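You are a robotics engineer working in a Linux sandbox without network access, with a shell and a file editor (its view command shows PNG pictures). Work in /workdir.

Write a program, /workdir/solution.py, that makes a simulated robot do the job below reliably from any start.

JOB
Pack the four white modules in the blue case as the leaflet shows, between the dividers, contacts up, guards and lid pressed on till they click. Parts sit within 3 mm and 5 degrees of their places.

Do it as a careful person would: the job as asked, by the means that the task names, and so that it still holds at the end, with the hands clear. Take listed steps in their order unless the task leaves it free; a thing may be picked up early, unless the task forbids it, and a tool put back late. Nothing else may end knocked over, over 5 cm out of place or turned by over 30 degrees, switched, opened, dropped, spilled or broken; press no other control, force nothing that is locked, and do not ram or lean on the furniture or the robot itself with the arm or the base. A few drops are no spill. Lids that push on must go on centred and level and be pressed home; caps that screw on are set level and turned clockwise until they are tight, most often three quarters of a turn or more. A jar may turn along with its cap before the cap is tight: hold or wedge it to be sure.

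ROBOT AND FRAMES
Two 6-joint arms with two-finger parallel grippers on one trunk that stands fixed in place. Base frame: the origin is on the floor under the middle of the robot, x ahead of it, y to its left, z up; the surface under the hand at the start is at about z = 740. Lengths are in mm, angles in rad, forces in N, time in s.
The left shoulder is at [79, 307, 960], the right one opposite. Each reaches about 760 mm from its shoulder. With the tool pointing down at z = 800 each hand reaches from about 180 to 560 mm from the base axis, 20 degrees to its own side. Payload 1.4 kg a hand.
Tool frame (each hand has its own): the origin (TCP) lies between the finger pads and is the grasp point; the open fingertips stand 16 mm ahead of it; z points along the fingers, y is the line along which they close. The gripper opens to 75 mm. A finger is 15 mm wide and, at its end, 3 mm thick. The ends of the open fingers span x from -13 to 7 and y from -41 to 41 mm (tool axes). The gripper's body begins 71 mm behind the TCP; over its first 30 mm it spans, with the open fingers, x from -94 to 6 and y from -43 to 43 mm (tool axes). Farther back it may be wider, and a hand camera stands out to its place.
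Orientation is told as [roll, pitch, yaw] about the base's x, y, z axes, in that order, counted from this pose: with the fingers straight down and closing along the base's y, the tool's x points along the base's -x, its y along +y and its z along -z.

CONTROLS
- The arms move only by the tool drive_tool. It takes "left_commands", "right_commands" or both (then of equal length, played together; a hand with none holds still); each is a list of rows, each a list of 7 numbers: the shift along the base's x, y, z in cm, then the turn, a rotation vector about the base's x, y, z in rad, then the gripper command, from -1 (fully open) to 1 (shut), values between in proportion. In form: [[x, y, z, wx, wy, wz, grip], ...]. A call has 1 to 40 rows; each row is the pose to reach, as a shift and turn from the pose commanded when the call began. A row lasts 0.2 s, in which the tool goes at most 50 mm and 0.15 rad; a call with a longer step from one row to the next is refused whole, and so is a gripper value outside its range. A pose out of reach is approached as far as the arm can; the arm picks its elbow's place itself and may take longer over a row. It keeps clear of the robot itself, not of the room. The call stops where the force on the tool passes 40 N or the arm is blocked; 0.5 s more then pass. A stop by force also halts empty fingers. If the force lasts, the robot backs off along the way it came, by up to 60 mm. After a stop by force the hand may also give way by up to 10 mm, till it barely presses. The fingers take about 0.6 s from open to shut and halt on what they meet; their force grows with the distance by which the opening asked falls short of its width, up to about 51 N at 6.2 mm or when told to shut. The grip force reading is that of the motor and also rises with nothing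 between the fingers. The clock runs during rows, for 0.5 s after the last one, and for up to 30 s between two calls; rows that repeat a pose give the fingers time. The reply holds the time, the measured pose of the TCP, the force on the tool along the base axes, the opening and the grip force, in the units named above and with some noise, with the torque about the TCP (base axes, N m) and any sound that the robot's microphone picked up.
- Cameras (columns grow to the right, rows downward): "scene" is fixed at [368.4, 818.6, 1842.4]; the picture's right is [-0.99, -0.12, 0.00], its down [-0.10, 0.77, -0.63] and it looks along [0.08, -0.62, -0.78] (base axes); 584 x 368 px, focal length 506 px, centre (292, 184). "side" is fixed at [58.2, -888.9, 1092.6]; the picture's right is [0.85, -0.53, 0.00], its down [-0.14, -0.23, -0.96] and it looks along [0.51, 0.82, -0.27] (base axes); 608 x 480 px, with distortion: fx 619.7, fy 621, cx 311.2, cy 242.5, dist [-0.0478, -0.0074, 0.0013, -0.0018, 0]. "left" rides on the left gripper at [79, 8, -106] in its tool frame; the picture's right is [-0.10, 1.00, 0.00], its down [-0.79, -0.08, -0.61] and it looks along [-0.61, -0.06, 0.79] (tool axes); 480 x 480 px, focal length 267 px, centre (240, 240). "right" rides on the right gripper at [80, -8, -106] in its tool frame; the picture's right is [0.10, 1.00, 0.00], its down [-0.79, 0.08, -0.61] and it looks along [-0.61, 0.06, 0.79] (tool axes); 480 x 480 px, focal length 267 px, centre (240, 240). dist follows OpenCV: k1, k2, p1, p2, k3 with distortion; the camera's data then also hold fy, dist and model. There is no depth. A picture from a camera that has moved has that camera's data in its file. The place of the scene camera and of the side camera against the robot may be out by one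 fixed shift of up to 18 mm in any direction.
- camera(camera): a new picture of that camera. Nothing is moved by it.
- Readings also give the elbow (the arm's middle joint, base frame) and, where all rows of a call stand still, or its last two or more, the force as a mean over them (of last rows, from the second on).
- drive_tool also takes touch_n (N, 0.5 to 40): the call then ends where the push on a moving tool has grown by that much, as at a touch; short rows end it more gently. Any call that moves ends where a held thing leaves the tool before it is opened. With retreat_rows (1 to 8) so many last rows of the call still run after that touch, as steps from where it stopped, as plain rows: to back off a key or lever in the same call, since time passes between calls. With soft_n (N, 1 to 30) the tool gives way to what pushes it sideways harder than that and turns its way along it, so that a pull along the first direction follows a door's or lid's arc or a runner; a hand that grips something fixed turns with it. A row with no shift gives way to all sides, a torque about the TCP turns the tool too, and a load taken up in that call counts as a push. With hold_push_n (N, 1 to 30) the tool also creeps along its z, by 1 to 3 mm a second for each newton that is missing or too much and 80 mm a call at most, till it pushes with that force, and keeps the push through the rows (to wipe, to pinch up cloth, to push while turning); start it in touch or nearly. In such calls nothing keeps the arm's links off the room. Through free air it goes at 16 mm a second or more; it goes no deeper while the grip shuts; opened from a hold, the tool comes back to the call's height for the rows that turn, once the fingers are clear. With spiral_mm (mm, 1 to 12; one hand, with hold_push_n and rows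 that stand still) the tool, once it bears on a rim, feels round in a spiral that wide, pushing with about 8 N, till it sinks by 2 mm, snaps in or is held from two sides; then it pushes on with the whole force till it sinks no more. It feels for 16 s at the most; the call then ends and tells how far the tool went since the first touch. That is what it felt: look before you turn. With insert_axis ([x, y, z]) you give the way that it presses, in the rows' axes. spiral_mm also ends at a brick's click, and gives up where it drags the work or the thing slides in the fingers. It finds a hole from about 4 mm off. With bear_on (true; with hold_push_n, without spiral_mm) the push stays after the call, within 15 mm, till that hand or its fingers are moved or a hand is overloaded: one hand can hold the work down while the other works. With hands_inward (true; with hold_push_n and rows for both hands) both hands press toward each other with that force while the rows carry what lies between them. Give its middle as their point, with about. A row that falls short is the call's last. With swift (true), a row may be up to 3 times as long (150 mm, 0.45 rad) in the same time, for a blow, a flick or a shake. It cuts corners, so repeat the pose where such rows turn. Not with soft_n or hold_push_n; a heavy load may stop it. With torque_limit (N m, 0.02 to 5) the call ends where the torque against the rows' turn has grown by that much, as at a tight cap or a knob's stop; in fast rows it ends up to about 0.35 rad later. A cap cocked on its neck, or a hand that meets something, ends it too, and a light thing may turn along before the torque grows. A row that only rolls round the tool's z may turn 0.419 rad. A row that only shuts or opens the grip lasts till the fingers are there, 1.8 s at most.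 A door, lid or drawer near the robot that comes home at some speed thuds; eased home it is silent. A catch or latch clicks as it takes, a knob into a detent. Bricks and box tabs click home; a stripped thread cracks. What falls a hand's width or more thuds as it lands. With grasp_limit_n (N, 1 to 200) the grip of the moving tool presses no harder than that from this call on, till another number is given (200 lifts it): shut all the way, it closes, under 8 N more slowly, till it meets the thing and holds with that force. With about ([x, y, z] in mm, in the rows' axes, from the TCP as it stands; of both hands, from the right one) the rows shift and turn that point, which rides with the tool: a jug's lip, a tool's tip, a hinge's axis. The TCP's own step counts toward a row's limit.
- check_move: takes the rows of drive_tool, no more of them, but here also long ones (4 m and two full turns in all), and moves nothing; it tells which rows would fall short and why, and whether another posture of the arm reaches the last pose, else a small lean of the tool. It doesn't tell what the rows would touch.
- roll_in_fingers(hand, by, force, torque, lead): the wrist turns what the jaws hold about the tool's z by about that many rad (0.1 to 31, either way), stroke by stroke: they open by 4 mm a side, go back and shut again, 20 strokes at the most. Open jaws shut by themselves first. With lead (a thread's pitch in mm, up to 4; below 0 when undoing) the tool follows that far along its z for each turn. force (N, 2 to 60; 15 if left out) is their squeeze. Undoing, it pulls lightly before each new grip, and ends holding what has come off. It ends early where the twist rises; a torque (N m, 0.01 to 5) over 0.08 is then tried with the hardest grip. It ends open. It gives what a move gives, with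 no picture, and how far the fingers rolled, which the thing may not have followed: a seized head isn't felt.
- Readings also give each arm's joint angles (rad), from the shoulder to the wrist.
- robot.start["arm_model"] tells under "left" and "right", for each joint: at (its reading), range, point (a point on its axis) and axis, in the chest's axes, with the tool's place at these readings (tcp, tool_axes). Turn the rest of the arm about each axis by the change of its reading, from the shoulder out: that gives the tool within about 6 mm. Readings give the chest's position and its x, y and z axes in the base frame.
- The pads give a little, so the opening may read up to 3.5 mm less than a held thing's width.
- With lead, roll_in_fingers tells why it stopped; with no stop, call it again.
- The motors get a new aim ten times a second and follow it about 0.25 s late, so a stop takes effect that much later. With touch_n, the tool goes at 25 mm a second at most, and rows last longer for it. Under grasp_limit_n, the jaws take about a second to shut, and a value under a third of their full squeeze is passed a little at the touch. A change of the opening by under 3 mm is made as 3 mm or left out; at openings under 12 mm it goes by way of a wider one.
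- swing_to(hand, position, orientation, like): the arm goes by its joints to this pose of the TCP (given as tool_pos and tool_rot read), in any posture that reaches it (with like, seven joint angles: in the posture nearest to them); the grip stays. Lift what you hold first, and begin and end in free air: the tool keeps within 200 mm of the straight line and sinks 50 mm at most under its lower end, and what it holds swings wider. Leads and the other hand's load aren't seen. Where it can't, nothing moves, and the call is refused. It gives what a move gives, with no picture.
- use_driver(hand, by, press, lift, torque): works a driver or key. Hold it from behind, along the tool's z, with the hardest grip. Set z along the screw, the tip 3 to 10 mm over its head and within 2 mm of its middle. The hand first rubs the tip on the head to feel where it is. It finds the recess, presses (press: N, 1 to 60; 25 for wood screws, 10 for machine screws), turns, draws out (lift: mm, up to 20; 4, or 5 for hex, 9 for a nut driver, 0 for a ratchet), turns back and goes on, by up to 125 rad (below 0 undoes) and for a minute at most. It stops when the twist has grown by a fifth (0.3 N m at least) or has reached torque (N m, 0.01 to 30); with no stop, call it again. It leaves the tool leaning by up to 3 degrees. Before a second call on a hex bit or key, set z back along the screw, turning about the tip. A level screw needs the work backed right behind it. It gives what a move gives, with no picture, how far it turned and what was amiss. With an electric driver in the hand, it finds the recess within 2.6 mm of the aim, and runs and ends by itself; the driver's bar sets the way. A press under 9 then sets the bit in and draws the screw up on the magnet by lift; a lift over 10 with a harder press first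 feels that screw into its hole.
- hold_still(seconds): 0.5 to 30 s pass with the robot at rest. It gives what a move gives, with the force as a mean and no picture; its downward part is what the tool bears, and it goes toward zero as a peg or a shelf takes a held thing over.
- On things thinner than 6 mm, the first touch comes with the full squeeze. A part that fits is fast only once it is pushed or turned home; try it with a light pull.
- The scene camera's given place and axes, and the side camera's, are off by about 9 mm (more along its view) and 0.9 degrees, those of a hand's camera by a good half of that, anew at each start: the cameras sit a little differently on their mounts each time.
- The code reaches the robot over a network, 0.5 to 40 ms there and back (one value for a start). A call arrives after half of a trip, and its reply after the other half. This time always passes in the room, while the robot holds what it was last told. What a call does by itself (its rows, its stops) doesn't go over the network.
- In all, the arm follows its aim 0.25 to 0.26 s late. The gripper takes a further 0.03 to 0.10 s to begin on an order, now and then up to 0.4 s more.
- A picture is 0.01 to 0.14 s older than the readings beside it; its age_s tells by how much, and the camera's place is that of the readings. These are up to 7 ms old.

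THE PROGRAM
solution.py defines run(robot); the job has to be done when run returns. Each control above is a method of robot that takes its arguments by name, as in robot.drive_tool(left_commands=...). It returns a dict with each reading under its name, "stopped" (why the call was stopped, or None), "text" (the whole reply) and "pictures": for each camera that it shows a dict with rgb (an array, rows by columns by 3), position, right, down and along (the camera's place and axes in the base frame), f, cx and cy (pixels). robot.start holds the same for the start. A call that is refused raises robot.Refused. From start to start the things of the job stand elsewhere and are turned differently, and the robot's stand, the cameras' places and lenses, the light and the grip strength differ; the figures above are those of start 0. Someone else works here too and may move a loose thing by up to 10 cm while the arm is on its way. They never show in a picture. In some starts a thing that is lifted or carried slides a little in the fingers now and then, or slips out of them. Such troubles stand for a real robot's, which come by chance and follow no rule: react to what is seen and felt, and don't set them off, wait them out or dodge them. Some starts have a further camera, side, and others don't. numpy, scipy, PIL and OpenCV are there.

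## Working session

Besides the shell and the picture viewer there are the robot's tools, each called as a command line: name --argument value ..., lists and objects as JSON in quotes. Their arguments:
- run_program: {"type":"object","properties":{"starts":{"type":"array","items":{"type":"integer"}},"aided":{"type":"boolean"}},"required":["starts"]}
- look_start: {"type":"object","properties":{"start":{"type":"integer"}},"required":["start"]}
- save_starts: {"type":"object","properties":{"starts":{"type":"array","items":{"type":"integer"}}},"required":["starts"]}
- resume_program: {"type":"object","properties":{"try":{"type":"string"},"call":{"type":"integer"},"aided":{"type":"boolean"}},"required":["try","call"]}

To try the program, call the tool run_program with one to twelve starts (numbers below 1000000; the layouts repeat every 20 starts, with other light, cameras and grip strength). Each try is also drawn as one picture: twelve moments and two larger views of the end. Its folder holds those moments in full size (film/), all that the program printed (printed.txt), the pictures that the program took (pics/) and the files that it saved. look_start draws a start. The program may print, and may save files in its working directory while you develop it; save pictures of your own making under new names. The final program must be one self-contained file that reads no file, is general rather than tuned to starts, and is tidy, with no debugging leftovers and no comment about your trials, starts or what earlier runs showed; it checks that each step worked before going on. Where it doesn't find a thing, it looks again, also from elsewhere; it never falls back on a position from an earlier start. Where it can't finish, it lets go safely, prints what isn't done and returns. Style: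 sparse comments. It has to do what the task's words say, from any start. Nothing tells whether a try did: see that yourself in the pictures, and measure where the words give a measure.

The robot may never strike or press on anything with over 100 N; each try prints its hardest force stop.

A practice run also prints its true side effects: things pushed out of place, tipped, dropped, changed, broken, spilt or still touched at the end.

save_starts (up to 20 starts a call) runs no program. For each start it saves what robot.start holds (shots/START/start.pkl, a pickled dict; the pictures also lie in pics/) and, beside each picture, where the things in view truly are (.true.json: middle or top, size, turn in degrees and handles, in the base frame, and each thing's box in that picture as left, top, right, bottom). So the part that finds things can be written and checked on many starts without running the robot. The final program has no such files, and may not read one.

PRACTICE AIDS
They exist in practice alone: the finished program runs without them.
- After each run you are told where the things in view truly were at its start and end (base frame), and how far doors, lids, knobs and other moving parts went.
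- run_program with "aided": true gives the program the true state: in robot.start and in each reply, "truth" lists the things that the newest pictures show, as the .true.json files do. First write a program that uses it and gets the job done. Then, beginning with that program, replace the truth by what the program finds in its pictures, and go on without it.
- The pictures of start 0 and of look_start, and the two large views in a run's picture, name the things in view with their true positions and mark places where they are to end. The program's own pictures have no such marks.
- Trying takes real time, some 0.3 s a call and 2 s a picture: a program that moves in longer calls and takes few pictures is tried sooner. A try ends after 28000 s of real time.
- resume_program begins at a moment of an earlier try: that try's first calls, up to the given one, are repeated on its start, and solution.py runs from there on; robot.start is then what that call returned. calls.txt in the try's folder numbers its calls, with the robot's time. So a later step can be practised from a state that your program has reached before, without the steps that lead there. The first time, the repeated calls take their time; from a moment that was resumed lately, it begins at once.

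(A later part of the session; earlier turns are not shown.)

```bash
cd /workdir && ls && ls dev | head -80 && wc -l src/*.py solution.py && diff -rq src dev/src47; diff -r dev/src47 src | head -200
```

```text
dev
pics
runs
shots
solution.py
src
start0
view
an1.py
an2.py
an3.py
base0.py
base1.py
bias.py
bl.py
body.py
body2.py
build.py
cal_case.pkl
cal_guard.pkl
cal_lid.pkl
cal_module.pkl
cal_rack.pkl
calib.py
cmd.py
data.py
dbg.py
dr.sh
drift.py
drift2.py
ed.py
err.py
fake.py
final_a.py
fr.py
geo.py
gf.py
inj.py
jl.py
kd.pkl
kin.py
lay.py
layouts.py
lib.py
mont.py
n.sh
near.py
old.py
plot.py
pull.py
rake.py
rec.py
replay.py
res.py
res.txt
res_do.py
s.sh
seated.py
sh.py
shapes0.py
shares.py
solution38.py
solution44.py
solution45.py
solution47.py
src17
src19
src31
src33
src36
src37
src44
src45
src47
st.py
stance.py
t1.py
t10.py
t11.py
t12.py
t13.py
t14.py
t15.py
t2.py
t3.py
t4.py
t5.py
t6.py
    75 src/a_math.py
   105 src/b_shapes.py
   259 src/c_vision.py
   178 src/d_arm.py
   148 src/e_filter.py
   248 src/f_hand.py
   176 src/g_world.py
   180 src/h_plans.py
   539 src/i_job.py
  1871 solution.py
  3779 total
Files src/d_arm.py and dev/src47/d_arm.py differ
Files src/e_filter.py and dev/src47/e_filter.py differ
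Files src/f_hand.py and dev/src47/f_hand.py differ
Files src/i_job.py and dev/src47/i_job.py differ
diff -r dev/src47/d_arm.py src/d_arm.py
34,35c34,35
<     def allows(self, q, margin=0.0):
<         return (q > self.limits[:, 0] + margin).all() and (q < self.limits[:, 1] - margin).all()
---
>     def leeway(self, q):
>         return min((q - self.limits[:, 0]).min(), (self.limits[:, 1] - q).min())
54c54
<         return q if self.allows(q, margin) else None
---
>         return q if self.leeway(q) > margin else None
diff -r dev/src47/e_filter.py src/e_filter.py
148c148
<         return q if self.linkage.allows(q, margin) else None
---
>         return q if self.linkage.leeway(q) > margin else None
diff -r dev/src47/f_hand.py src/f_hand.py
64c64
<         q = self.solve(tool)
---
>         q = self.solve(tool, -0.03)
diff -r dev/src47/i_job.py src/i_job.py
132a133,147
>     def clear_round(self, thing):
>         """Moves the nearest neighbour away from a thing; False if none stands close."""
>         def distance(other, place):
>             return other.shape.distance(apply(inv(place) @ thing.pose, thing.shape.points)).min()
> 
>         others = [other for other in self.known([thing, self.rack, self.lid]) if other.parent is None]
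>         other = min(others, key=lambda other: distance(other, other.pose))
>         if distance(other, other.pose) > 30:
>             return False
>         if other is self.case:
>             self.fetch_case(leeway=lambda place: (distance(other, place) - 30) / 200)
>         else:
>             self.set_aside(other)
>         return True
> 
143a159,160
>                 if self.clear_round(thing):
>                     continue
163,164c180,181
<     def fetch_case(self, slack=0):
<         """Slides the case to where both arms reach it, its long side toward the robot."""
---
>     def fetch_case(self, slack=0, leeway=lambda place: 1):
>         """Slides the case to where both arms reach it with some leeway, its long side toward the robot."""
166c183,184
<         goals = [(x, y, np.pi / 2 + yaw,
---
>         square = np.copysign(np.pi / 2, yaw_of(case.pose))
>         goals = [(x, y, square + yaw,
169a188
>         goals = [goal for goal in goals if leeway(flat_pose(*goal[:3])) > 0.04]
181c200
<                     and abs(wrap(yaw_of(case.pose) - np.pi / 2, np.pi)) < 0.25 + slack / 100):
---
>                     and abs(wrap(yaw_of(case.pose) - square, np.pi)) < 0.25 + slack / 100 and leeway(case.pose) > 0):
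183c202
<             plan, blockers = plan_slide(self, case, goals, grips, width)
---
>             plan, blockers = plan_slide(self, case, goals, grips, width) if goals else (None, [])
214a234
>         lid.failures.append((hand, plan.grasp[:3, :3]))
215a236
>         lid.failures.pop()
254a276,283
>     def levels(self):
>         return (0,) if self.clicked() else (0, *HOLDS[self.thing.shape].entries)
> 
>     def leeway(self, case):
>         """How far the joints stay from their limits on the way in, with the case at this pose."""
>         path = [self.hand.solve(case @ inv(self.parent.root.pose) @ self.aim(level), -0.1) for level in self.levels()]
>         return min(-1 if q is None else self.hand.linkage.leeway(q) for q in path)
> 
366d394
<         heights = (0,) if fitting.clicked() else (0, *HOLDS[thing.shape].entries)
380c408
<             if support(0) > 0.8 or support(max(heights, key=support)) > 0.55:
---
>             if support(0) > 0.8 or support(max(fitting.levels(), key=support)) > 0.55:
432,434c460,461
<         thing = hand.held
<         ways = [(hand.solve(parent.pose @ local @ inv(thing.local)), local) for local in places]
<         ways = [(abs(q[5]), local) for q, local in ways if q is not None]
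---
>         fittings = [Fitting(hand, parent, local) for local in places]
>         ways = [fitting for fitting in fittings if fitting.leeway(self.case.pose) > -0.03]
436c463,464
<             self.fetch_case()
---
>             hand.travel(hand.home)
>             self.fetch_case(leeway=lambda case: max(fitting.leeway(case) for fitting in fittings))
438,439c466,468
<         self.seat(Fitting(hand, parent, min(ways, key=lambda way: way[0])[1]))
<         self.packed.append(thing)
---
>         fitting = min(ways, key=lambda way: abs(hand.reach(way.aim(0))[5]))
>         self.seat(fitting)
>         self.packed.append(fitting.thing)
```

```bash
cd /workdir && cat src/i_job.py
```

```text
LOOKOUTS = [((270, 170, 970), 0, 0.05), ((350, 170, 1030), 0, 0.4), ((340, 500, 1030), 0.2, 0.4),
            ((260, 500, 970), 0.15, 0.05)]
SHIFTS = (0, 0, 0), (40, 50, -30), (20, -50, 20), (70, 0, -60)
PLATES, CLICKING = (LONG, CROSS), (GUARD, LID)
# Offsets along and across a part, tried in turn where it does not find its opening.
PROBES = np.array([(0, 0), (0, 0), (0, 1), (0, -1), (1, 0), (-1, 0),
                   (0, 2), (0, -2), (1, 1), (-1, -1), (1, -1), (-1, 1)])


class Handling(World):
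    """Finding, taking and moving things on the bench."""

    def look_out(self, hand, lookout, shift):
        position, yaw, lean = lookout
        side = np.sign(hand.linkage.base[1])
        hand.go(tool_pose(np.add(position, shift) * (1, side, 1), side * yaw, lean))
        view = self.snap(hand)
        self.find_ends(view)
        return view

    def calibrate(self):
        for hand in self.hands:
            hand.anchor()
        for hand in self.hands:
            views = [View(self.robot.start['pictures'][hand.side], np.eye(4))]
            for shift in SHIFTS:
                views += [self.look_out(hand, lookout, shift) for lookout in LOOKOUTS[::-1]]
                if self.find_fingers(hand, views[-5:]):
                    break
            else:
                raise Mishap(f'the {hand.side} camera does not show its fingers')

    def missing(self):
        return [thing for thing in self.things if thing.parent is None and not (thing.known and thing.sightings > 1)]

    def survey(self):
        """Looks round, from other places each time, till everything has been seen twice."""
        def detour(option):
            hand, ((x, y, _), _, lean) = option
            middle = (x + 50 + 300 * lean, y * np.sign(hand.linkage.base[1]))
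            return min(norm(thing.pose[:2, 3] - middle) for thing in self.missing()) + 300 * bool(hand.held)

        for shift in SHIFTS:
            options = list(itertools.product(self.hands, LOOKOUTS))
            while options and self.missing():
                hand, lookout = options.pop(options.index(min(options, key=detour)))
                view = self.look_out(hand, lookout, shift)
                self.study(view)
                if lookout is LOOKOUTS[0] and self.front is None:
                    self.find_front(view)
        if self.missing():
            raise Lost(f'a {self.missing()[0].shape.name} cannot be found')
        self.surveyed = True

    def look(self, hands, roots):
        """Verdicts on these things and what they hold. On things on the bench, the last hand has the last word."""
        verdicts = {}
        for view in [self.snap(hand) for hand in hands][::-1]:
            for thing, verdict in self.measure(view, roots).items():
                if verdicts.get(thing) is None or verdict and thing.parent:
                    verdicts[thing] = verdict
        return verdicts

    def landmarks(self, thing):
        others = [other for other in self.known([thing.root]) if other.parent is None]
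        return [thing.root, *sorted(others, key=lambda other: norm(other.pose[:3, 3] - thing.pose[:3, 3]))[:2]]

    def hover(self, hand, thing, grasp, height):
        """Goes over a grasp and checks that the thing is still there."""
        hand.make_room([hand.reach(thing.pose @ grasp)])
        hand.go(thing.pose @ grasp, height)
        if not self.look([hand], self.landmarks(thing))[thing.root]:
            thing.root.known = False
            hand.rise(70)
            self.study(self.snap(hand), [thing.root.shape])
            raise Mishap(f'the {thing.shape.name} is not where it was')

    def pick(self, plan):
        hand, thing, hold = plan.hand, plan.thing, HOLDS[plan.thing.shape]
        hand.grip = grip_for(plan.opening)
        # A grasp counts as failed until the thing has come with the fingers.
        thing.failures.append((hand, plan.grasp[:3, :3]))
        for height in (35, 14):
            self.hover(hand, thing, plan.grasp, hold.depth + height)
        aim, source, rest = thing.pose @ plan.grasp, thing.parent, thing.local
        hand.go(hand.on_arc(aim, 3))
        hand.align(aim, TIP, 0.8)
        hand.sink(apply(aim, TIP)[2], TIP)
        if source is self.rack:
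            hand.pinch(apply(aim, TIP)[2])
        else:
            hand.relax()
            hand.close(hold.force)
        note('pick error', untwist(inv(aim) @ hand.pose), hand.q[2])
        offset = untwist(inv(hand.pose) @ thing.pose @ plan.grip) * (1, 0, 1, 0, 1, 0)
        thing.put(hand, twist(offset) @ inv(plan.grip), SLID)
        hand.held, hand.clicks, thing.plan = thing, 0, plan
        if source is self.rack and not hand.draw_out(hold.force) or not hand.holds():
            note('width', hand.width)
            self.release(hand, source, rest, SEATED if source else 2 * SHIFTED)
            raise Mishap(f'the {thing.shape.name} did not come with the fingers')
        thing.failures.pop()

    def release(self, hand, parent, local, spread):
        thing, hand.held = hand.held, None
        thing.put(parent, local, spread)
        with contextlib.suppress(Mishap):
            hand.relax()
            hand.open_to(thing.plan.width + 16)
        hand.rise(HOLDS[thing.shape].depth + 25)

    def release_on_bench(self, hand):
        t = hand.held.pose
        self.release(hand, None, flat_pose(*t[:2, 3], yaw_of(t)), 2 * SHIFTED)

    def put_down(self, hand, goal):
        thing = hand.held
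        hand.go(goal @ inv(thing.local), 20)
        self.look([hand], self.landmarks(thing))
        hand.go(goal @ inv(thing.local), 4)
        hand.sink(TABLE - 3, thing.local[:3, 3], force=2)
        self.release_on_bench(hand)
        self.look([hand], self.landmarks(thing))

    def set_aside(self, thing, route=None):
        plan = plan_carry(self, [thing], free_spots(self, thing, route), ANYHOW)
        if plan is None:
            raise Mishap(f'there is no way to set a {thing.shape.name} aside')
        note('ASIDE', thing, plan.hand.side, thing.pose[:2, 3], plan.goal[:2, 3], turn_vector(plan.grasp[:3, :3] @ DOWN))
        self.pick(plan)
        self.put_down(plan.hand, plan.goal)

    def clear_round(self, thing):
        """Moves the nearest neighbour away from a thing; False if none stands close."""
        def distance(other, place):
            return other.shape.distance(apply(inv(place) @ thing.pose, thing.shape.points)).min()

        others = [other for other in self.known([thing, self.rack, self.lid]) if other.parent is None]
        other = min(others, key=lambda other: distance(other, other.pose))
        if distance(other, other.pose) > 30:
            return False
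        if other is self.case:
            self.fetch_case(leeway=lambda place: (distance(other, place) - 30) / 200)
        else:
            self.set_aside(other)
        return True

    def stand_up(self):
        """Gives fallen modules one quarter turn after another till their contacts are up."""
        for _ in range(10):
            fallen = [thing for thing in self.known() if thing.shape in NEXT]
            for hand in self.hands:
                hand.safe = SAFE + 30 * bool(fallen)
            if not fallen:
                return
            thing = fallen[0]
            plan, shape, change = plan_turn(self, thing)
            if plan is None:
                if self.clear_round(thing):
                    continue
                break
            note('TURN', [*NEXT, MODULE].index(thing.shape), [*NEXT, MODULE].index(shape), plan.hand.side, thing.pose[:2, 3], plan.goal[:2, 3], plan.grasp[:3, 2])
            thing.failures.append((plan.hand, plan.grasp[:3, :3]))
            self.pick(plan)
            thing.shape = shape
            thing.put(plan.hand, thing.local @ inv(change), SLID)
            self.put_down(plan.hand, plan.goal)
            thing.sightings, thing.failures = 0, []
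            self.survey()
        raise Lost('a fallen module cannot be stood up')

    def drag(self, plan, press=0):
        hand, route = plan.hand, plan.goal
        start = inv(flat_pose(*route[0])) @ hand.pose
        path = [hand.solve(flat_pose(*place) @ start) for place in route[1:]]
        path = [q for q in path if q is not None]
        hand.make_room(path)
        hand.follow([q + hand.flex(q, np.array([0, 0, -press]), TIP) for q in path], free=False)

    def fetch_case(self, slack=0, leeway=lambda place: 1):
        """Slides the case to where both arms reach it with some leeway, its long side toward the robot."""
        case, nearest = self.case, max(self.front + 66, 345)
        square = np.copysign(np.pi / 2, yaw_of(case.pose))
        goals = [(x, y, square + yaw,
                  max(x - nearest, 20 * (nearest - x)) / 100 + (y * (x - 300) / 3500) ** 2 + abs(yaw))
                 for x in nearest + np.array([-16, -8, 0, 20]) if x > self.front + 60
                 for y in (-45, -25, -5, 15, 35) for yaw in (0, -0.15, 0.15)]
        goals = [goal for goal in goals if leeway(flat_pose(*goal[:3])) > 0.04]
        tips = [((x, y, 39), 0) for x in (0, 35, -35, 70, -70) for y in (51.9, -51.9)]
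        tips += [((x, y, 39), np.pi / 2) for y in (0, 33, -33) for x in (101.7, -101.7)]
        width, modules = 3, [thing for thing in self.family(case) if thing.shape is MODULE]
        if len(modules) == 4:
            # No room is left for a finger inside the walls.
            width, tips = 33, [((*module.local[:2, 3], 57), 0) for module in modules]
        grips = [grip_pose(tip, yaw - half, lean)
                 for lean in (0, 0.2, -0.2, 0.4) for tip, yaw in tips for half in (0, np.pi)]
        for _ in range(12):
            x, y = case.pose[:2, 3]
            if (max(nearest - 26, self.front + 50) - slack < x < nearest + 35 + slack and abs(y + 5) < 55 + slack
                    and abs(wrap(yaw_of(case.pose) - square, np.pi)) < 0.25 + slack / 100 and leeway(case.pose) > 0):
                return
            plan, blockers = plan_slide(self, case, goals, grips, width) if goals else (None, [])
            if plan is None:
                return
            note('SLIDE', plan.hand.side, plan.goal[[0, 7, -1]], blockers)
            if blockers:
                self.set_aside(blockers[0], plan.goal)
                continue
            self.pick(plan)
            self.drag(plan)
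            self.release_on_bench(plan.hand)
            plan.hand.rise(50)
            self.study(self.snap(plan.hand), [CASE])
            self.survey()
        raise Mishap('the case cannot be brought within reach')

    def fetch_lid(self):
        """Draws the lid closer by its handle or, where that is out of reach, by pressing on its near edge."""
        lid, far = self.lid, np.sign(self.lid.pose[0, 1])
        way = lid.pose[:2, 1] * far
        places = [lid.pose[:2, 3] - pull * way + (0, y) for pull in np.arange(30, 260, 15) for y in (0, -25, 25)]
        goals = [(*place, yaw_of(lid.pose), abs(self.remoteness(place) - 440) / 50) for place in places]
        for press in (0, 6):
            tips = [((0, -38 * far, 40) if press else (0, far * (22 + 18 * np.tan(lean)), 46), lean)
                    for lean in (0.3, 0.45, 0.6, 0.7, 0.8, 0.9, 1.0)]
            plan, _ = plan_slide(self, lid, goals, [grip_pose(tip, far * np.pi / 2, lean) for tip, lean in tips], 12)
            if plan:
                break
        else:
            raise Mishap('there is no way to bring the lid within reach')
        hand = plan.hand
        note('RAKE', press, plan.goal[[0, 7, -1]], turn_vector(plan.grasp[:3, :3] @ DOWN))
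        hand.grip = grip_for(plan.opening)
        lid.failures.append((hand, plan.grasp[:3, :3]))
        self.hover(hand, lid, plan.grasp, 40)
        lid.failures.pop()
        aim = lid.pose @ plan.grasp
        hand.go(aim, 4)
        hand.sink(apply(aim, TIP)[2] - press, TIP)
        if press:
            hand.push(press, TIP)
        self.drag(plan, press)
        hand.go(pose(np.r_[12 * way, 6]) @ hand.pose, free=False)
        hand.rise(60)
        lid.put(None, pose(np.r_[12 * way, 0]) @ flat_pose(*plan.goal[-1]), 3 * SHIFTED)
        self.study(self.snap(hand), [LID])
        self.survey()


class Fitting:
    """A held part and its seat; lead is an allowance along the part for what it will drift."""

    def __init__(self, hand, parent, local):
        self.hand, self.thing, self.parent, self.local, self.lead = hand, hand.held, parent, local, 0.0

    @property
    def seat(self):
        return self.parent.pose @ self.local

    @property
    def foot(self):
        return self.thing.local[:3, 3]

    def aim(self, height, x=0.0, y=0.0):
        return self.seat @ pose((self.lead + x, y, height)) @ inv(self.thing.local)

    def error(self):
        return untwist(inv(self.seat) @ self.thing.pose)

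    def height(self):
        return apply(inv(self.seat) @ self.thing.pose, self.thing.shape.box[::2])[:, 2].max()

    def clicked(self):
        return self.thing.shape in CLICKING and self.hand.clicks > 0

    def levels(self):
        return (0,) if self.clicked() else (0, *HOLDS[self.thing.shape].entries)

    def leeway(self, case):
        """How far the joints stay from their limits on the way in, with the case at this pose."""
        path = [self.hand.solve(case @ inv(self.parent.root.pose) @ self.aim(level), -0.1) for level in self.levels()]
        return min(-1 if q is None else self.hand.linkage.leeway(q) for q in path)


class Job(Handling):
    """The packing itself."""

    def __init__(self, robot):
        super().__init__(robot)
        self.packed = []

    def post_watcher(self, hand, tools):
        """Brings the other hand's camera to where it sees the case beside the working hand."""
        watcher, target = hand.other, apply(self.case.pose, (0, 0, 55))
        balls = np.vstack([hand.balls(q) for q in [hand.q, *map(hand.solve, tools)] if q is not None])
        x, y, z = apply(inv(watcher.camera.pose), target)
        if gap(watcher.balls(watcher.q), balls) >= hand.berth and abs(y / z + 0.38) < 0.12 and abs(x / z) < 0.25:
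            return
        for _ in range(2):
            q = plan_watch(watcher, target, balls)
            note('watch', q)
            if q is not None:
                return watcher.travel(q)
            watcher.follow(watcher.route(watcher.home))

    def inspect(self, hand, jolt=0.2):
        """Both cameras measure the held thing against the case."""
        thing = hand.held
        thing.loosen(jolt * SLID)
        self.case.loosen(0.5 * jolt * SHIFTED)
        verdicts = self.look([hand, hand.other], [self.case, thing])
        if not verdicts[self.case]:
            self.case.known = False
            raise Mishap('the case is not where it was')
        if not verdicts[thing] or not hand.holds():
            raise Mishap(f'the {thing.shape.name} is not seen in the fingers')

    def enter(self, fitting, entry, free):
        """Lines the part up just over an opening and lowers it in."""
        hand, thing = fitting.hand, fitting.thing

        def aim():
            x, y = 0.85 * PROBES[thing.misses % len(PROBES)]
            if thing.shape is LID and free:
                guards = [guard for guard in self.family(self.case) if guard.shape is GUARD]
                sides = np.vstack([apply(inv(fitting.seat) @ guard.pose, GUARD.box) for guard in guards])[:, 1]
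                y += (sides.min() + sides.max()) / 2
            return fitting.aim(entry, x, y)

        for _ in range(6):
            hand.go(hand.on_arc(aim(), 6), free=free)
            hand.align(aim(), fitting.foot, 1.0, clear=3)
            for _ in range(3):
                self.inspect(hand)
                before = thing.pose
                note('near', fitting.error() * MILLI)
                hand.align(aim(), fitting.foot, 0.5, clear=2)
                if norm(thing.pose[:2, 3] - before[:2, 3]) < 1.5:
                    break
            hand.sink(fitting.seat[2, 3] + entry + 2.5, fitting.foot)
            hand.align(aim(), fitting.foot, 0.5, clear=0)
            note('aligned', fitting.error() * MILLI, untwist(inv(fitting.seat) @ aim() @ thing.local)[:2])
            hand.sink(fitting.seat[2, 3] + entry - 6, fitting.foot, force=3 + min(thing.misses, 3))
            self.inspect(hand, 1)
            note('in', fitting.height() < entry - 2, fitting.error() * MILLI)
            thing.misses += 1
            if fitting.height() < entry - 2:
                thing.misses = 0
                return
        raise Mishap(f'the {thing.shape.name} does not go in')

    def press(self, fitting):
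        """Pushes harder and harder till the part is home."""
        hand, shape = fitting.hand, fitting.thing.shape
        for force in (5, 10, 15, 20, 24, 28) if shape in CLICKING else (5, 10, 15):
            if force > 20:
                hand.close(max(HOLDS[shape].force, 40))
            hand.push(force, apply(fitting.thing.local, (0, 0, shape.height)))
            note('push', force, fitting.error() * MILLI)
            if hand.clicks if shape in CLICKING else fitting.height() < 1:
                return True
        hand.relax()
        self.inspect(hand, 2)
        note('pressed', fitting.error() * MILLI)
        return shape not in CLICKING and fitting.error()[2] < 9

    def insert(self, fitting):
        hand, shape = fitting.hand, fitting.thing.shape
        entries = HOLDS[shape].entries
        hand.go(fitting.aim(entries[0]), 22)
        self.post_watcher(hand, [fitting.aim(0)])
        self.inspect(hand, 1)
        note('hover', fitting.error() * MILLI)
        # Parts drift toward the shoulder as they go down: a guard along its module, a module across its play.
        allowance = apply(inv(fitting.seat) @ hand.on_arc(fitting.aim(entries[0]), 3.2), fitting.foot)[:2]
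        fitting.lead = allowance[0] * (shape is GUARD)
        for _ in range(3):
            for entry in entries:
                self.enter(fitting, entry, free=entry == entries[0])
            lead, fitting.lead = fitting.lead, 0
            home = fitting.aim(0, *1.6 * allowance * (shape is MODULE))
            hand.feed(home, 0, fitting.foot, [(0, 0, -force) for force in (0, 3, 6, 10)])
            note('down', lead, fitting.error() * MILLI)
            offset = fitting.error()[0] * (shape is GUARD)
            if fitting.clicked() or abs(offset) < 1.9 and self.press(fitting):
                return
            fitting.lead = lead - 0.6 * offset
            hand.relax()
            hand.rise(entries[0] + 5)
        raise Mishap(f'the {shape.name} does not go home')

    def find_seated(self, fitting):
        """Looks for a part that has left the fingers: in its seat, or caught at an opening over it."""
        hand, thing = fitting.hand, fitting.thing

        def support(height):
            thing.put(fitting.parent, above(fitting.local, height), SEATED)
            self.case.loosen(SHIFTED)
            fits = []
            for view in views:
                self.measure(view, [self.case])
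                fits.append(thing.fit)
            note('seated', share(fits), fitting.error() * MILLI)
            return share(fits)

        for _ in range(3):
            views = [self.snap(each) for each in (hand, hand.other)][::-1]
            if support(0) > 0.8 or support(max(fitting.levels(), key=support)) > 0.55:
                return
            hand.rise(20)
        self.lose(thing)
        raise Mishap(f'the {thing.shape.name} does not sit in its place')

    def seat(self, fitting):
        hand, thing = fitting.hand, fitting.thing
        try:
            if not fitting.clicked():
                self.insert(fitting)
        except Mishap:
            # A part that slips out right over its seat may well have dropped into it.
            if hand.holds() or norm(fitting.error()[:2]) > 12:
                raise
            note('SLIPPED', fitting.error() * MILLI)
        note('pushed', hand.clicks, fitting.error() * MILLI)
        # A stop on the way out is no reason to take the part up again.
        with contextlib.suppress(Mishap):
            self.release(hand, fitting.parent, fitting.local, SEATED)
        if hand.adrift:
            hand.anchor()
        self.find_seated(fitting)
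        if not fitting.clicked() and (thing.shape in CLICKING or fitting.error()[2] > 3):
            raise Mishap(f'the {thing.shape.name} is not home')

    def take(self, shape, parent, places):
        """Picks up a part of this shape with a hand that can bring it to its seat."""
        for thing in self.family(self.case)[1:]:
            if thing not in self.packed:
                return self.pick(thing.plan._replace(grasp=thing.plan.grip))
        things = [thing for thing in self.known() if thing.shape is shape and thing.parent in (None, self.rack)]
        if shape is LONG:
            things = [max(things, key=lambda thing: thing.pose[0, 3])]
        for _ in range(4):
            plan = plan_carry(self, things, [parent.pose @ place for place in places], HOLDS[shape].slants)
            if plan:
                note('PACK', shape.name, plan.hand.side, plan.thing.pose[:3, 3], turn_vector(plan.grasp[:3, :3] @ DOWN))
                return self.pick(plan)
            self.fetch_case(slack=12)
            if shape is LID:
                self.fetch_lid()
            elif shape not in PLATES:
                self.set_aside(things[0])
        raise Mishap(f'no hand can take a {shape.name} to its place')

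    def pack(self, shape, parent, place):
        places = [place @ half for half in HALVES]
        self.fetch_case(slack=30)
        if not any(hand.held for hand in self.hands):
            self.take(shape, parent, places)
        hand = self.left if self.left.held else self.right
        fittings = [Fitting(hand, parent, local) for local in places]
        ways = [fitting for fitting in fittings if fitting.leeway(self.case.pose) > -0.03]
        if not ways:
            hand.travel(hand.home)
            self.fetch_case(leeway=lambda case: max(fitting.leeway(case) for fitting in fittings))
            raise Mishap(f'the {shape.name} cannot be brought to its place')
        fitting = min(ways, key=lambda way: abs(hand.reach(way.aim(0))[5]))
        self.seat(fitting)
        self.packed.append(fitting.thing)

    def regain(self, failures):
        """Frees the arms after a mishap and finds what has gone astray."""
        for hand in sorted(self.hands[::(-1) ** failures], key=lambda hand: hand.adrift):
            if hand.held and not hand.holds():
                note('DROPPED', hand.held, hand.held.pose[:3, 3])
                self.lose(hand.held)
                hand.held = None
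            elif hand.held is self.case:
                self.release_on_bench(hand)
            if hand.held and hand.held.shape in CLICKING and hand.clicks:
                continue
            if hand.adrift:
                if hand.lowest(hand.q) < SAFE:
                    hand.rise(25)
                hand.anchor()
            if hand.held and (hand.held.plan.aside or failures in (3, 6) and hand.held.shape not in PLATES):
                self.let_go(hand)
            elif failures > 1:
                hand.follow(hand.route(hand.home))
        self.survey()
        if not any(hand.held for hand in self.hands):
            self.stand_up()

    def attempt(self, step, *details):
        for failures in range(10):
            try:
                self.regain(failures)
                return step(*details)
            except Mishap as mishap:
                note('MISHAP', mishap)
                if failures == 9 or isinstance(mishap, Lost):
                    raise

    def let_go(self, hand):
        """Sets down what a hand still holds, and clears it away."""
        if hand.held is self.case or hand.held and hand.clicks:
            self.release_on_bench(hand)
        elif hand.held:
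            plan = hand.held.plan
            spots = [plan.goal] * plan.aside + free_spots(self, hand.held)
            spots = [spot for spot in spots if approach(hand, spot @ inv(hand.held.local), 20)]
            if spots:
                self.put_down(hand, spots[0])
            else:
                hand.sink(TABLE, hand.held.local[:3, 3])
                self.release_on_bench(hand)
        hand.travel(hand.home)

    def work(self):
        stages = [(LONG, pose((0, y, 4.5))) for y in (14.4, -14.4)] + [(CROSS, flat_pose(0, 0, np.pi / 2, 4.5))]
        stages += [(MODULE, pose((x, y, 3))) for x in (49.5, -49.5) for y in (33.2, -33.2)]
        stages += [(GUARD, pose((0, 0, 52.7)))] * 4 + [(LID, pose((0, 0, 37)))]
        try:
            self.calibrate()
            self.attempt(self.fetch_case)
            for shape, place in stages:
                # Each guard goes on the module that was packed four steps before it.
                self.attempt(self.pack, shape, self.packed[-4] if shape is GUARD else self.case, place)
        except Mishap as mishap:
            left = collections.Counter(shape.name for shape, _ in stages[len(self.packed):])
            print(f'Stopped: {mishap}. Not packed:', ', '.join(f'{count} x {name}' for name, count in left.items()))
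        else:
            print('The case is packed and its lid has clicked.')
        for hand in sorted(self.hands, key=lambda hand: bool(hand.held)) * 2:
            with contextlib.suppress(Mishap):
                self.let_go(hand)


def run(robot):
    Job(robot).work()
```

```bash
cd /workdir && cat dev/build.py && cat dev/err.py && cat src/h_plans.py
```

```text
import sys,glob
parts=[open(f).read().strip('\n') for f in sorted(glob.glob('/workdir/src/*.py'))]
if len(sys.argv)>1: parts+=[open(f'/workdir/dev/{n}').read() for n in sys.argv[1].split(',')]
else: parts=['\n'.join(l for l in p.split('\n') if not l.strip().startswith('note(')) for p in parts]
open('/workdir/solution.py','w').write('\n\n\n'.join(parts).rstrip('\n')+'\n')
import numpy as np
def report(D):
    aim=np.array([(0,14.4)]*2+[(0,0)]+[(49.5,33.2)]*8+[(0,0)]);M=[]
    for s,d in D.items():
        d=np.array(d,float);z=((d[1:,0]-d[0,0])+1j*(d[1:,1]-d[0,1]))*np.exp(-1j*np.radians(d[0,2]));A=aim[:len(z)]
        e=np.hypot(abs(z.real)-A[:,0],abs(z.imag)-A[:,1]);a=abs((d[1:,2]-d[0,2]+45)%90-45);M.append(d[4:8,:2].mean(0)-d[0,:2])
        print(s,'worst mm %.1f'%e.max(),'deg',a.max(),'module shift',M[-1])
    print('mean',np.mean(M,0))
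HALF_TURN = flat_pose(0, 0, np.pi, 0)
HALVES = np.eye(4), HALF_TURN
TIP = np.array([0, 0, FINGERTIP])
Plan = collections.namedtuple('Plan', 'hand thing grasp grip width opening goal aside', defaults=[True])
# Leans and tilts of the fingers in degrees, the most upright first.
LEANING = [(lean, 0) for lean in (0, 8, -8, 16, -16, 24, -24, 32)]
TILTING = sorted(itertools.product((0, 8, -8, 16, -16), range(-22, 23, 2)), key=lambda s: s[0] ** 2 + 3 * s[1] ** 2)
ANYHOW = [(lean, tilt) for tilt in (0, 4, -4, 8, -8, 12, -12) for lean, _ in LEANING]
# The shift keeps the fingers between the long dividers; entries are heights at which a part has to find its way in.
Hold = collections.namedtuple('Hold', 'width depth shift force slants entries')
HOLDS = {LONG: Hold(3.1, 11, 0, 60, TILTING, (43,)), CROSS: Hold(3.1, 11, -3.5, 60, TILTING, (44, 23)),
         MODULE: Hold(32.4, 14, 0, 30, LEANING, (45,)), GUARD: Hold(38.4, 9.5, 0, 28, LEANING, (11.5,)),
         LID: Hold(15.4, 19, 0, 60, LEANING[:5], (34, 11)), CASE: Hold(3.0, 8, 0, 40, (), ()),
         ON_SIDE: Hold(64, 19, 0, 40, (), (0,)), **dict.fromkeys((ON_END, ON_TOP), Hold(32.4, 28, 0, 40, (), (0,)))}


def grip_pose(tip, yaw, lean, tilt=0.0):
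    """Tool pose with the fingertips' lowest corner at the height of tip, leaning about the closing line."""
    axes = turn((0, 0, yaw)) @ turn((tilt, 0, 0)) @ turn((0, -lean, 0)) @ DOWN
    return pose(np.add(tip, (0, 0, 5 * abs(np.sin(lean)))), axes) @ pose(-TIP)


def clearance(points, tools, things):
    """Least distance of points that ride with the tool from these things."""
    cloud = np.vstack([apply(tool, points) for tool in tools])
    return min([thing.shape.distance(apply(inv(thing.pose), cloud)).min() for thing in things] + [99.0])


def approach(hand, tool, straight, bend=0.0):
    """Tool poses over this one, if the arm can come straight down; with bend, well off full reach and the trunk."""
    ends = [hand.solve(above(tool, height), 0.04) for height in (0, straight)]
    x, y, _ = apply(tool, hand_shape(75).corners).T
    if any(q is None or q[2] < bend for q in ends) or bend and ((x < 160) & (np.abs(y) < 330)).any():
        return None
    return [hand.tool(q) for q in hand.upward(ends[0], 60)[::2]]


def spent(hand, thing, grasp):
    """Whether much the same grasp has failed twice."""
    return sum(who is hand and np.allclose(grasp[:3, :3], axes, atol=0.1) for who, axes in thing.failures) > 1


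def plan_carry(world, things, goals, slants):
    """The most upright grip by which one of these things can be taken to one of the goals."""
    shape = things[0].shape
    hold, hands = HOLDS[shape], [hand for hand in world.hands if not hand.held]
    for play, least, bend in ((24, 7, STRETCHED), (16, 5, 0.7), (12, 3, 0), (10, 0, 0)):
        fingers = hand_shape(round(hold.width + play)).points
        for (lean, tilt), yaw, thing, hand in itertools.product(np.radians(slants), (0, np.pi), things, hands):
            # Tilted fingers wedge a plate in its slot, the more the deeper they hold it.
            depth = hold.depth - (thing.parent is world.rack) * min(22 * abs(tilt), 3.2)
            tip = (hold.shift * np.cos(yaw), 0, shape.height - depth)
            grasp, grip = grip_pose(tip, yaw, lean, tilt), grip_pose(tip, yaw, lean)
            tools, others = approach(hand, thing.pose @ grasp, 14, bend), world.known([thing])
            if tools is None or spent(hand, thing, grasp) or clearance(fingers, tools, others) < least:
                continue
            for goal in goals:
                inside = thing.shape.distance(goal[:3, 3] - world.case.pose[:3, 3]) < 70
                tools = approach(hand, goal @ grip, max(hold.entries) + 14, max(bend, 0.7))
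                if tools and clearance(fingers, tools, [t for t in others if not inside or t.parent is None
                                                        and t is not world.case]) > least:
                    return Plan(hand, thing, grasp, grip, hold.width, hold.width + play, goal, aside=not inside)
    return None


def footprint(thing):
    x, y = thing.shape.half[:2]
    corners = np.array([(x, y, 0), (-x, y, 0), (-x, -y, 0), (x, -y, 0), (x, y, 0)])
    return apply(thing.pose, np.vstack([np.linspace(a, b, int(norm(b - a) / 12) + 2)
                                        for a, b in itertools.pairwise(corners)]))[:, :2]


def passing(shape, places, points):
    """Least distance of points from a shape's footprint at each place (x, y, yaw)."""
    offset = (points @ (1, 1j) - (places[..., :2] @ (1, 1j))[..., None]) * np.exp(-1j * places[..., 2:])
    return np.maximum(np.abs(offset.real) - shape.half[0], np.abs(offset.imag) - shape.half[1]).min(-1)


def plan_slide(world, thing, goals, grips, width):
    """A way along the bench to one of the goals (x, y, yaw, cost), a grip for it, and what has to make room."""
    shape, start = thing.shape, np.r_[thing.pose[:2, 3], yaw_of(thing.pose)]
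    goals = np.array(goals, float)
    goals[:, 2] = start[2] + wrap(goals[:, 2] - start[2], np.pi)
    swerves = np.array(list(itertools.product((0, -45, 45, -80), (0, -45, 45, -110, 110), (0, -0.5, 0.5))))
    routes, costs = [], []
    for goal, swerve in itertools.product(goals, swerves):
        via = (start + goal[:3]) / 2 + swerve * (1, 1, goal[2] - start[2])
        routes.append(np.vstack([np.linspace(start, via, 8), np.linspace(via, goal[:3], 8)[1:]]))
        costs.append(goal[3] + 0.002 * norm(swerve[:2]) + 0.05 * abs(swerve[2]))
    routes, costs = np.array(routes), np.array(costs)
    depth = np.abs(np.cos(routes[..., 2])) * shape.half[0] + np.abs(np.sin(routes[..., 2])) * shape.half[1]
    far = routes[..., 0] + depth
    costs[(far.max(1) > far[:, 0] + 5) | ((routes[..., 0] - depth).min(1) < world.front - 20)] = np.inf
    others, blocks = [other for other in world.known([thing]) if other.parent in (None, world.rack)], []
    for other in others:
        distance, small = passing(shape, routes, footprint(other)), other.shape in (GUARD, MODULE)
        blocks.append((distance.min(1) < min(18, distance[0, 0] - 3)) | (distance[:, -1] < (45 if small else 12)))
        costs[blocks[-1]] += 1 + max(0, world.remoteness(other.pose[:2, 3]) - 470) / 25 if small else np.inf
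    # Only the three best ways to each goal are worth a look.
    best = (np.argsort(costs.reshape(len(goals), -1))[:, :3] + len(swerves) * np.arange(len(goals))[:, None]).ravel()
    fingers = hand_shape(width + 24).points
    holds = [(grip, hand) for grip in grips if clearance(fingers, [thing.pose @ grip], world.family(thing)[1:]) > 0.5
             for hand in world.hands[::-1] if not hand.held and not spent(hand, thing, grip)]
    for bend in (0.8, 0.65, 0):
        within = [(grip, hand) for grip, hand in holds if approach(hand, thing.pose @ grip, 14, bend)]
        for k in sorted(best[np.isfinite(costs[best])], key=costs.__getitem__):
            blockers = [other for other, block in zip(others, blocks) if block[k]]
            for grip, hand in within:
                tools = [flat_pose(*place) @ grip for place in routes[k]]
                if all(approach(hand, tool, 14, bend) for tool in (tools[-1], *tools[2:-1:3])):
                    tools += approach(hand, thing.pose @ grip, 14)
                    if clearance(fingers, tools, [other for other in others if other not in blockers]) > 8:
                        return Plan(hand, thing, grip, grip, width, width + 24, routes[k]), blockers
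    return None, []


def free_spots(world, thing, route=None, count=8):
    """Poses on the bench with room round them, the best few before each arm."""
    found = []
    for side in (1, -1):
        spots = np.array(list(itertools.product(np.arange(world.front + 50, 500, 20), side * np.arange(150, 700, 20))))
        places = np.c_[spots, np.arctan2(spots[:, 1] - 300 * side, spots[:, 0] - 60)]
        room = np.min([passing(thing.shape, places, footprint(other)) for other in world.known([thing])], axis=0)
        room[(spots[:, 1] < world.ends[0] + 75) | (spots[:, 1] > world.ends[1] - 75)] = 0
        if route is not None:
            room = np.minimum(room, [passing(CASE, route, spot[None]).min() - thing.shape.half[0] for spot in spots])
        cost = np.maximum(65 - room, 0) + 0.02 * norm(spots - (360, 260 * side), axis=1)
        found += [(cost[k], flat_pose(*places[k])) for k in np.argsort(cost)[:count] if room[k] > 25]
    return [spot @ half for _, spot in sorted(found, key=lambda item: item[0]) for half in HALVES]


def has_room(world, hand, tool, thing, points):
    """Whether a leaning hand can come down to this pose, clear of the robot's body and of other things."""
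    tools = apply(tool, points)[:, 0].min() > 165 and approach(hand, tool, 20, STRETCHED)
    return tools and clearance(points, tools, world.known([thing])) > 12


def plan_turn(world, thing):
    """A quarter turn of a fallen module, or else a move to a handier spot: plan, new shape and change of frame."""
    shape, hold, fingers = thing.shape, HOLDS[thing.shape], hand_shape(75).points
    hand, turns = world.left if thing.pose[1, 3] > 0 else world.right, []
    spots = [spot for spot in free_spots(world, thing, count=50) if spot[1, 3] * thing.pose[1, 3] > 0]
    spots = [spot @ flat_pose(0, 0, yaw, 0) for yaw in np.radians((90, 45, 135, 0)) for spot in spots]
    for lean, half, yaw in itertools.product(np.radians((40, 48, 32, 56)), HALVES, (0, np.pi)):
        change = NEXT[shape].stance @ half @ inv(shape.stance)
        way = change[2, 0]
        grasp = grip_pose((way * (shape.half[0] - 26), 0, shape.height - hold.depth), yaw, -way * lean * np.cos(yaw))
        if spent(hand, thing, grasp) or min(apply(t, fingers)[:, 2].min() for t in (grasp, change @ grasp)) < 11:
            continue
        laden = np.vstack([fingers, apply(inv(grasp), shape.points)])
        goal = next((spot for spot in spots if has_room(world, hand, spot @ change @ grasp, thing, laden)), None)
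        if goal is not None:
            if has_room(world, hand, thing.pose @ grasp, thing, fingers):
                return Plan(hand, thing, grasp, grasp, hold.width, 75, goal), NEXT[shape], change
            turns.append(grasp)
    counts = [sum(bool(has_room(world, hand, spot @ grasp, thing, fingers)) for grasp in turns) for spot in spots[::3]]
    handy = [spot for spot, count in zip(spots[::3], counts) if count > max(counts) / 2]
    return plan_carry(world, [thing], handy, ANYHOW), shape, np.eye(4)


def plan_watch(hand, target, balls):
    """Joint angles from which this hand's camera sees the target from the side, clear of the other arm."""
    heading = np.arctan2(*(target - hand.linkage.base)[1::-1])
    options = itertools.product(
        (270, 310, 350, 400), np.arange(-1.0, 1.01, 0.2), (0.45, 0.6, 0.75), (0, 0.5, -0.5, 1, -1))
    for distance, bearing, height, roll in sorted(
            options, key=lambda o: o[0] / 60 + abs(o[1]) + 2 * abs(o[2] - 0.6) + 0.4 * abs(o[3])):
        way = turn((0, 0, heading + bearing)) @ turn((0, height, 0))[:, 0]
        axes = turn(way * roll) @ tool_pose(0, heading + bearing, 1.3 - height)[:3, :3]
        q = hand.solve(pose(target - distance * way, axes) @ pose(-hand.camera.local[:3, 3]), 0.1)
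        if q is None or hand.lowest(q) < SAFE:
            continue
        own = hand.balls(q)
        if gap(own[15:], np.r_[hand.linkage.base[:2], 990, 70][None]) < 10:
            continue
        if gap(own, balls) < hand.berth + 5 or (own[:, 0] - own[:, 3])[np.abs(own[:, 1]) < 230].min(initial=999) < 110:
            continue
        if hand.other.clear_of(hand.route(q)):
            return q
    return None
```

```bash
cd /workdir && python3 dev/build.py && python3 -c "import solution" && rm -rf __pycache__ && awk 'length>120' solution.py | wc -l && grep -c -E "note\(|MILLI|truth" solution.py; wc -l solution.py; cp solution.py dev/solution56.py; rm -rf dev/src56; cp -r src dev/src56; python3 -m pyflakes solution.py 2>&1 | head; grep -n "#" solution.py | head -60; ls runs | tail -15
```

```text
0
0
1900 solution.py
python3.13: No module named pyflakes
150:# Each shape stands on z = 0 with its long side along x.
162:NEXT = {ON_SIDE: ON_END, ON_TOP: ON_END, ON_END: MODULE}  # The way back to upright for a fallen module.
185:# Mean and spread of each colour as log(R/G), log(B/G) and log brightness against the bench.
450:STRETCHED = 0.85  # With a straighter elbow the joints stray from what a tool pose asks of them.
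859:        # A grip or a release that was cut short must not carry anything off.
1001:                # The push is kept just short of what frees the plate, or the hand would spring away with it.
1007:            # The gripper skips a small change of its order, so the squeeze is raised in steps.
1092:            # The long edges of a thing that was pushed lengthwise still fit.
1204:# Leans and tilts of the fingers in degrees, the most upright first.
1208:# The shift keeps the fingers between the long dividers; entries are heights at which a part has to find its way in.
1249:            # Tilted fingers wedge a plate in its slot, the more the deeper they hold it.
1298:    # Only the three best ways to each goal are worth a look.
1386:# Offsets along and across a part, tried in turn where it does not find its opening.
1462:        # A grasp counts as failed until the thing has come with the fingers.
1570:            # No room is left for a finger inside the walls.
1742:        # Parts drift toward the shoulder as they go down: a guard along its module, a module across its play.
1786:            # A part that slips out right over its seat may well have dropped into it.
1789:        # A stop on the way out is no reason to take the part up again.
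1887:                # Each guard goes on the module that was packed four steps before it.
054_start273
054_start276
054_start277
055_start280
055_start281
055_start282
055_start283
055_start284
055_start285
055_start286
055_start287
055_start288
055_start289
055_start290
055_start291
```

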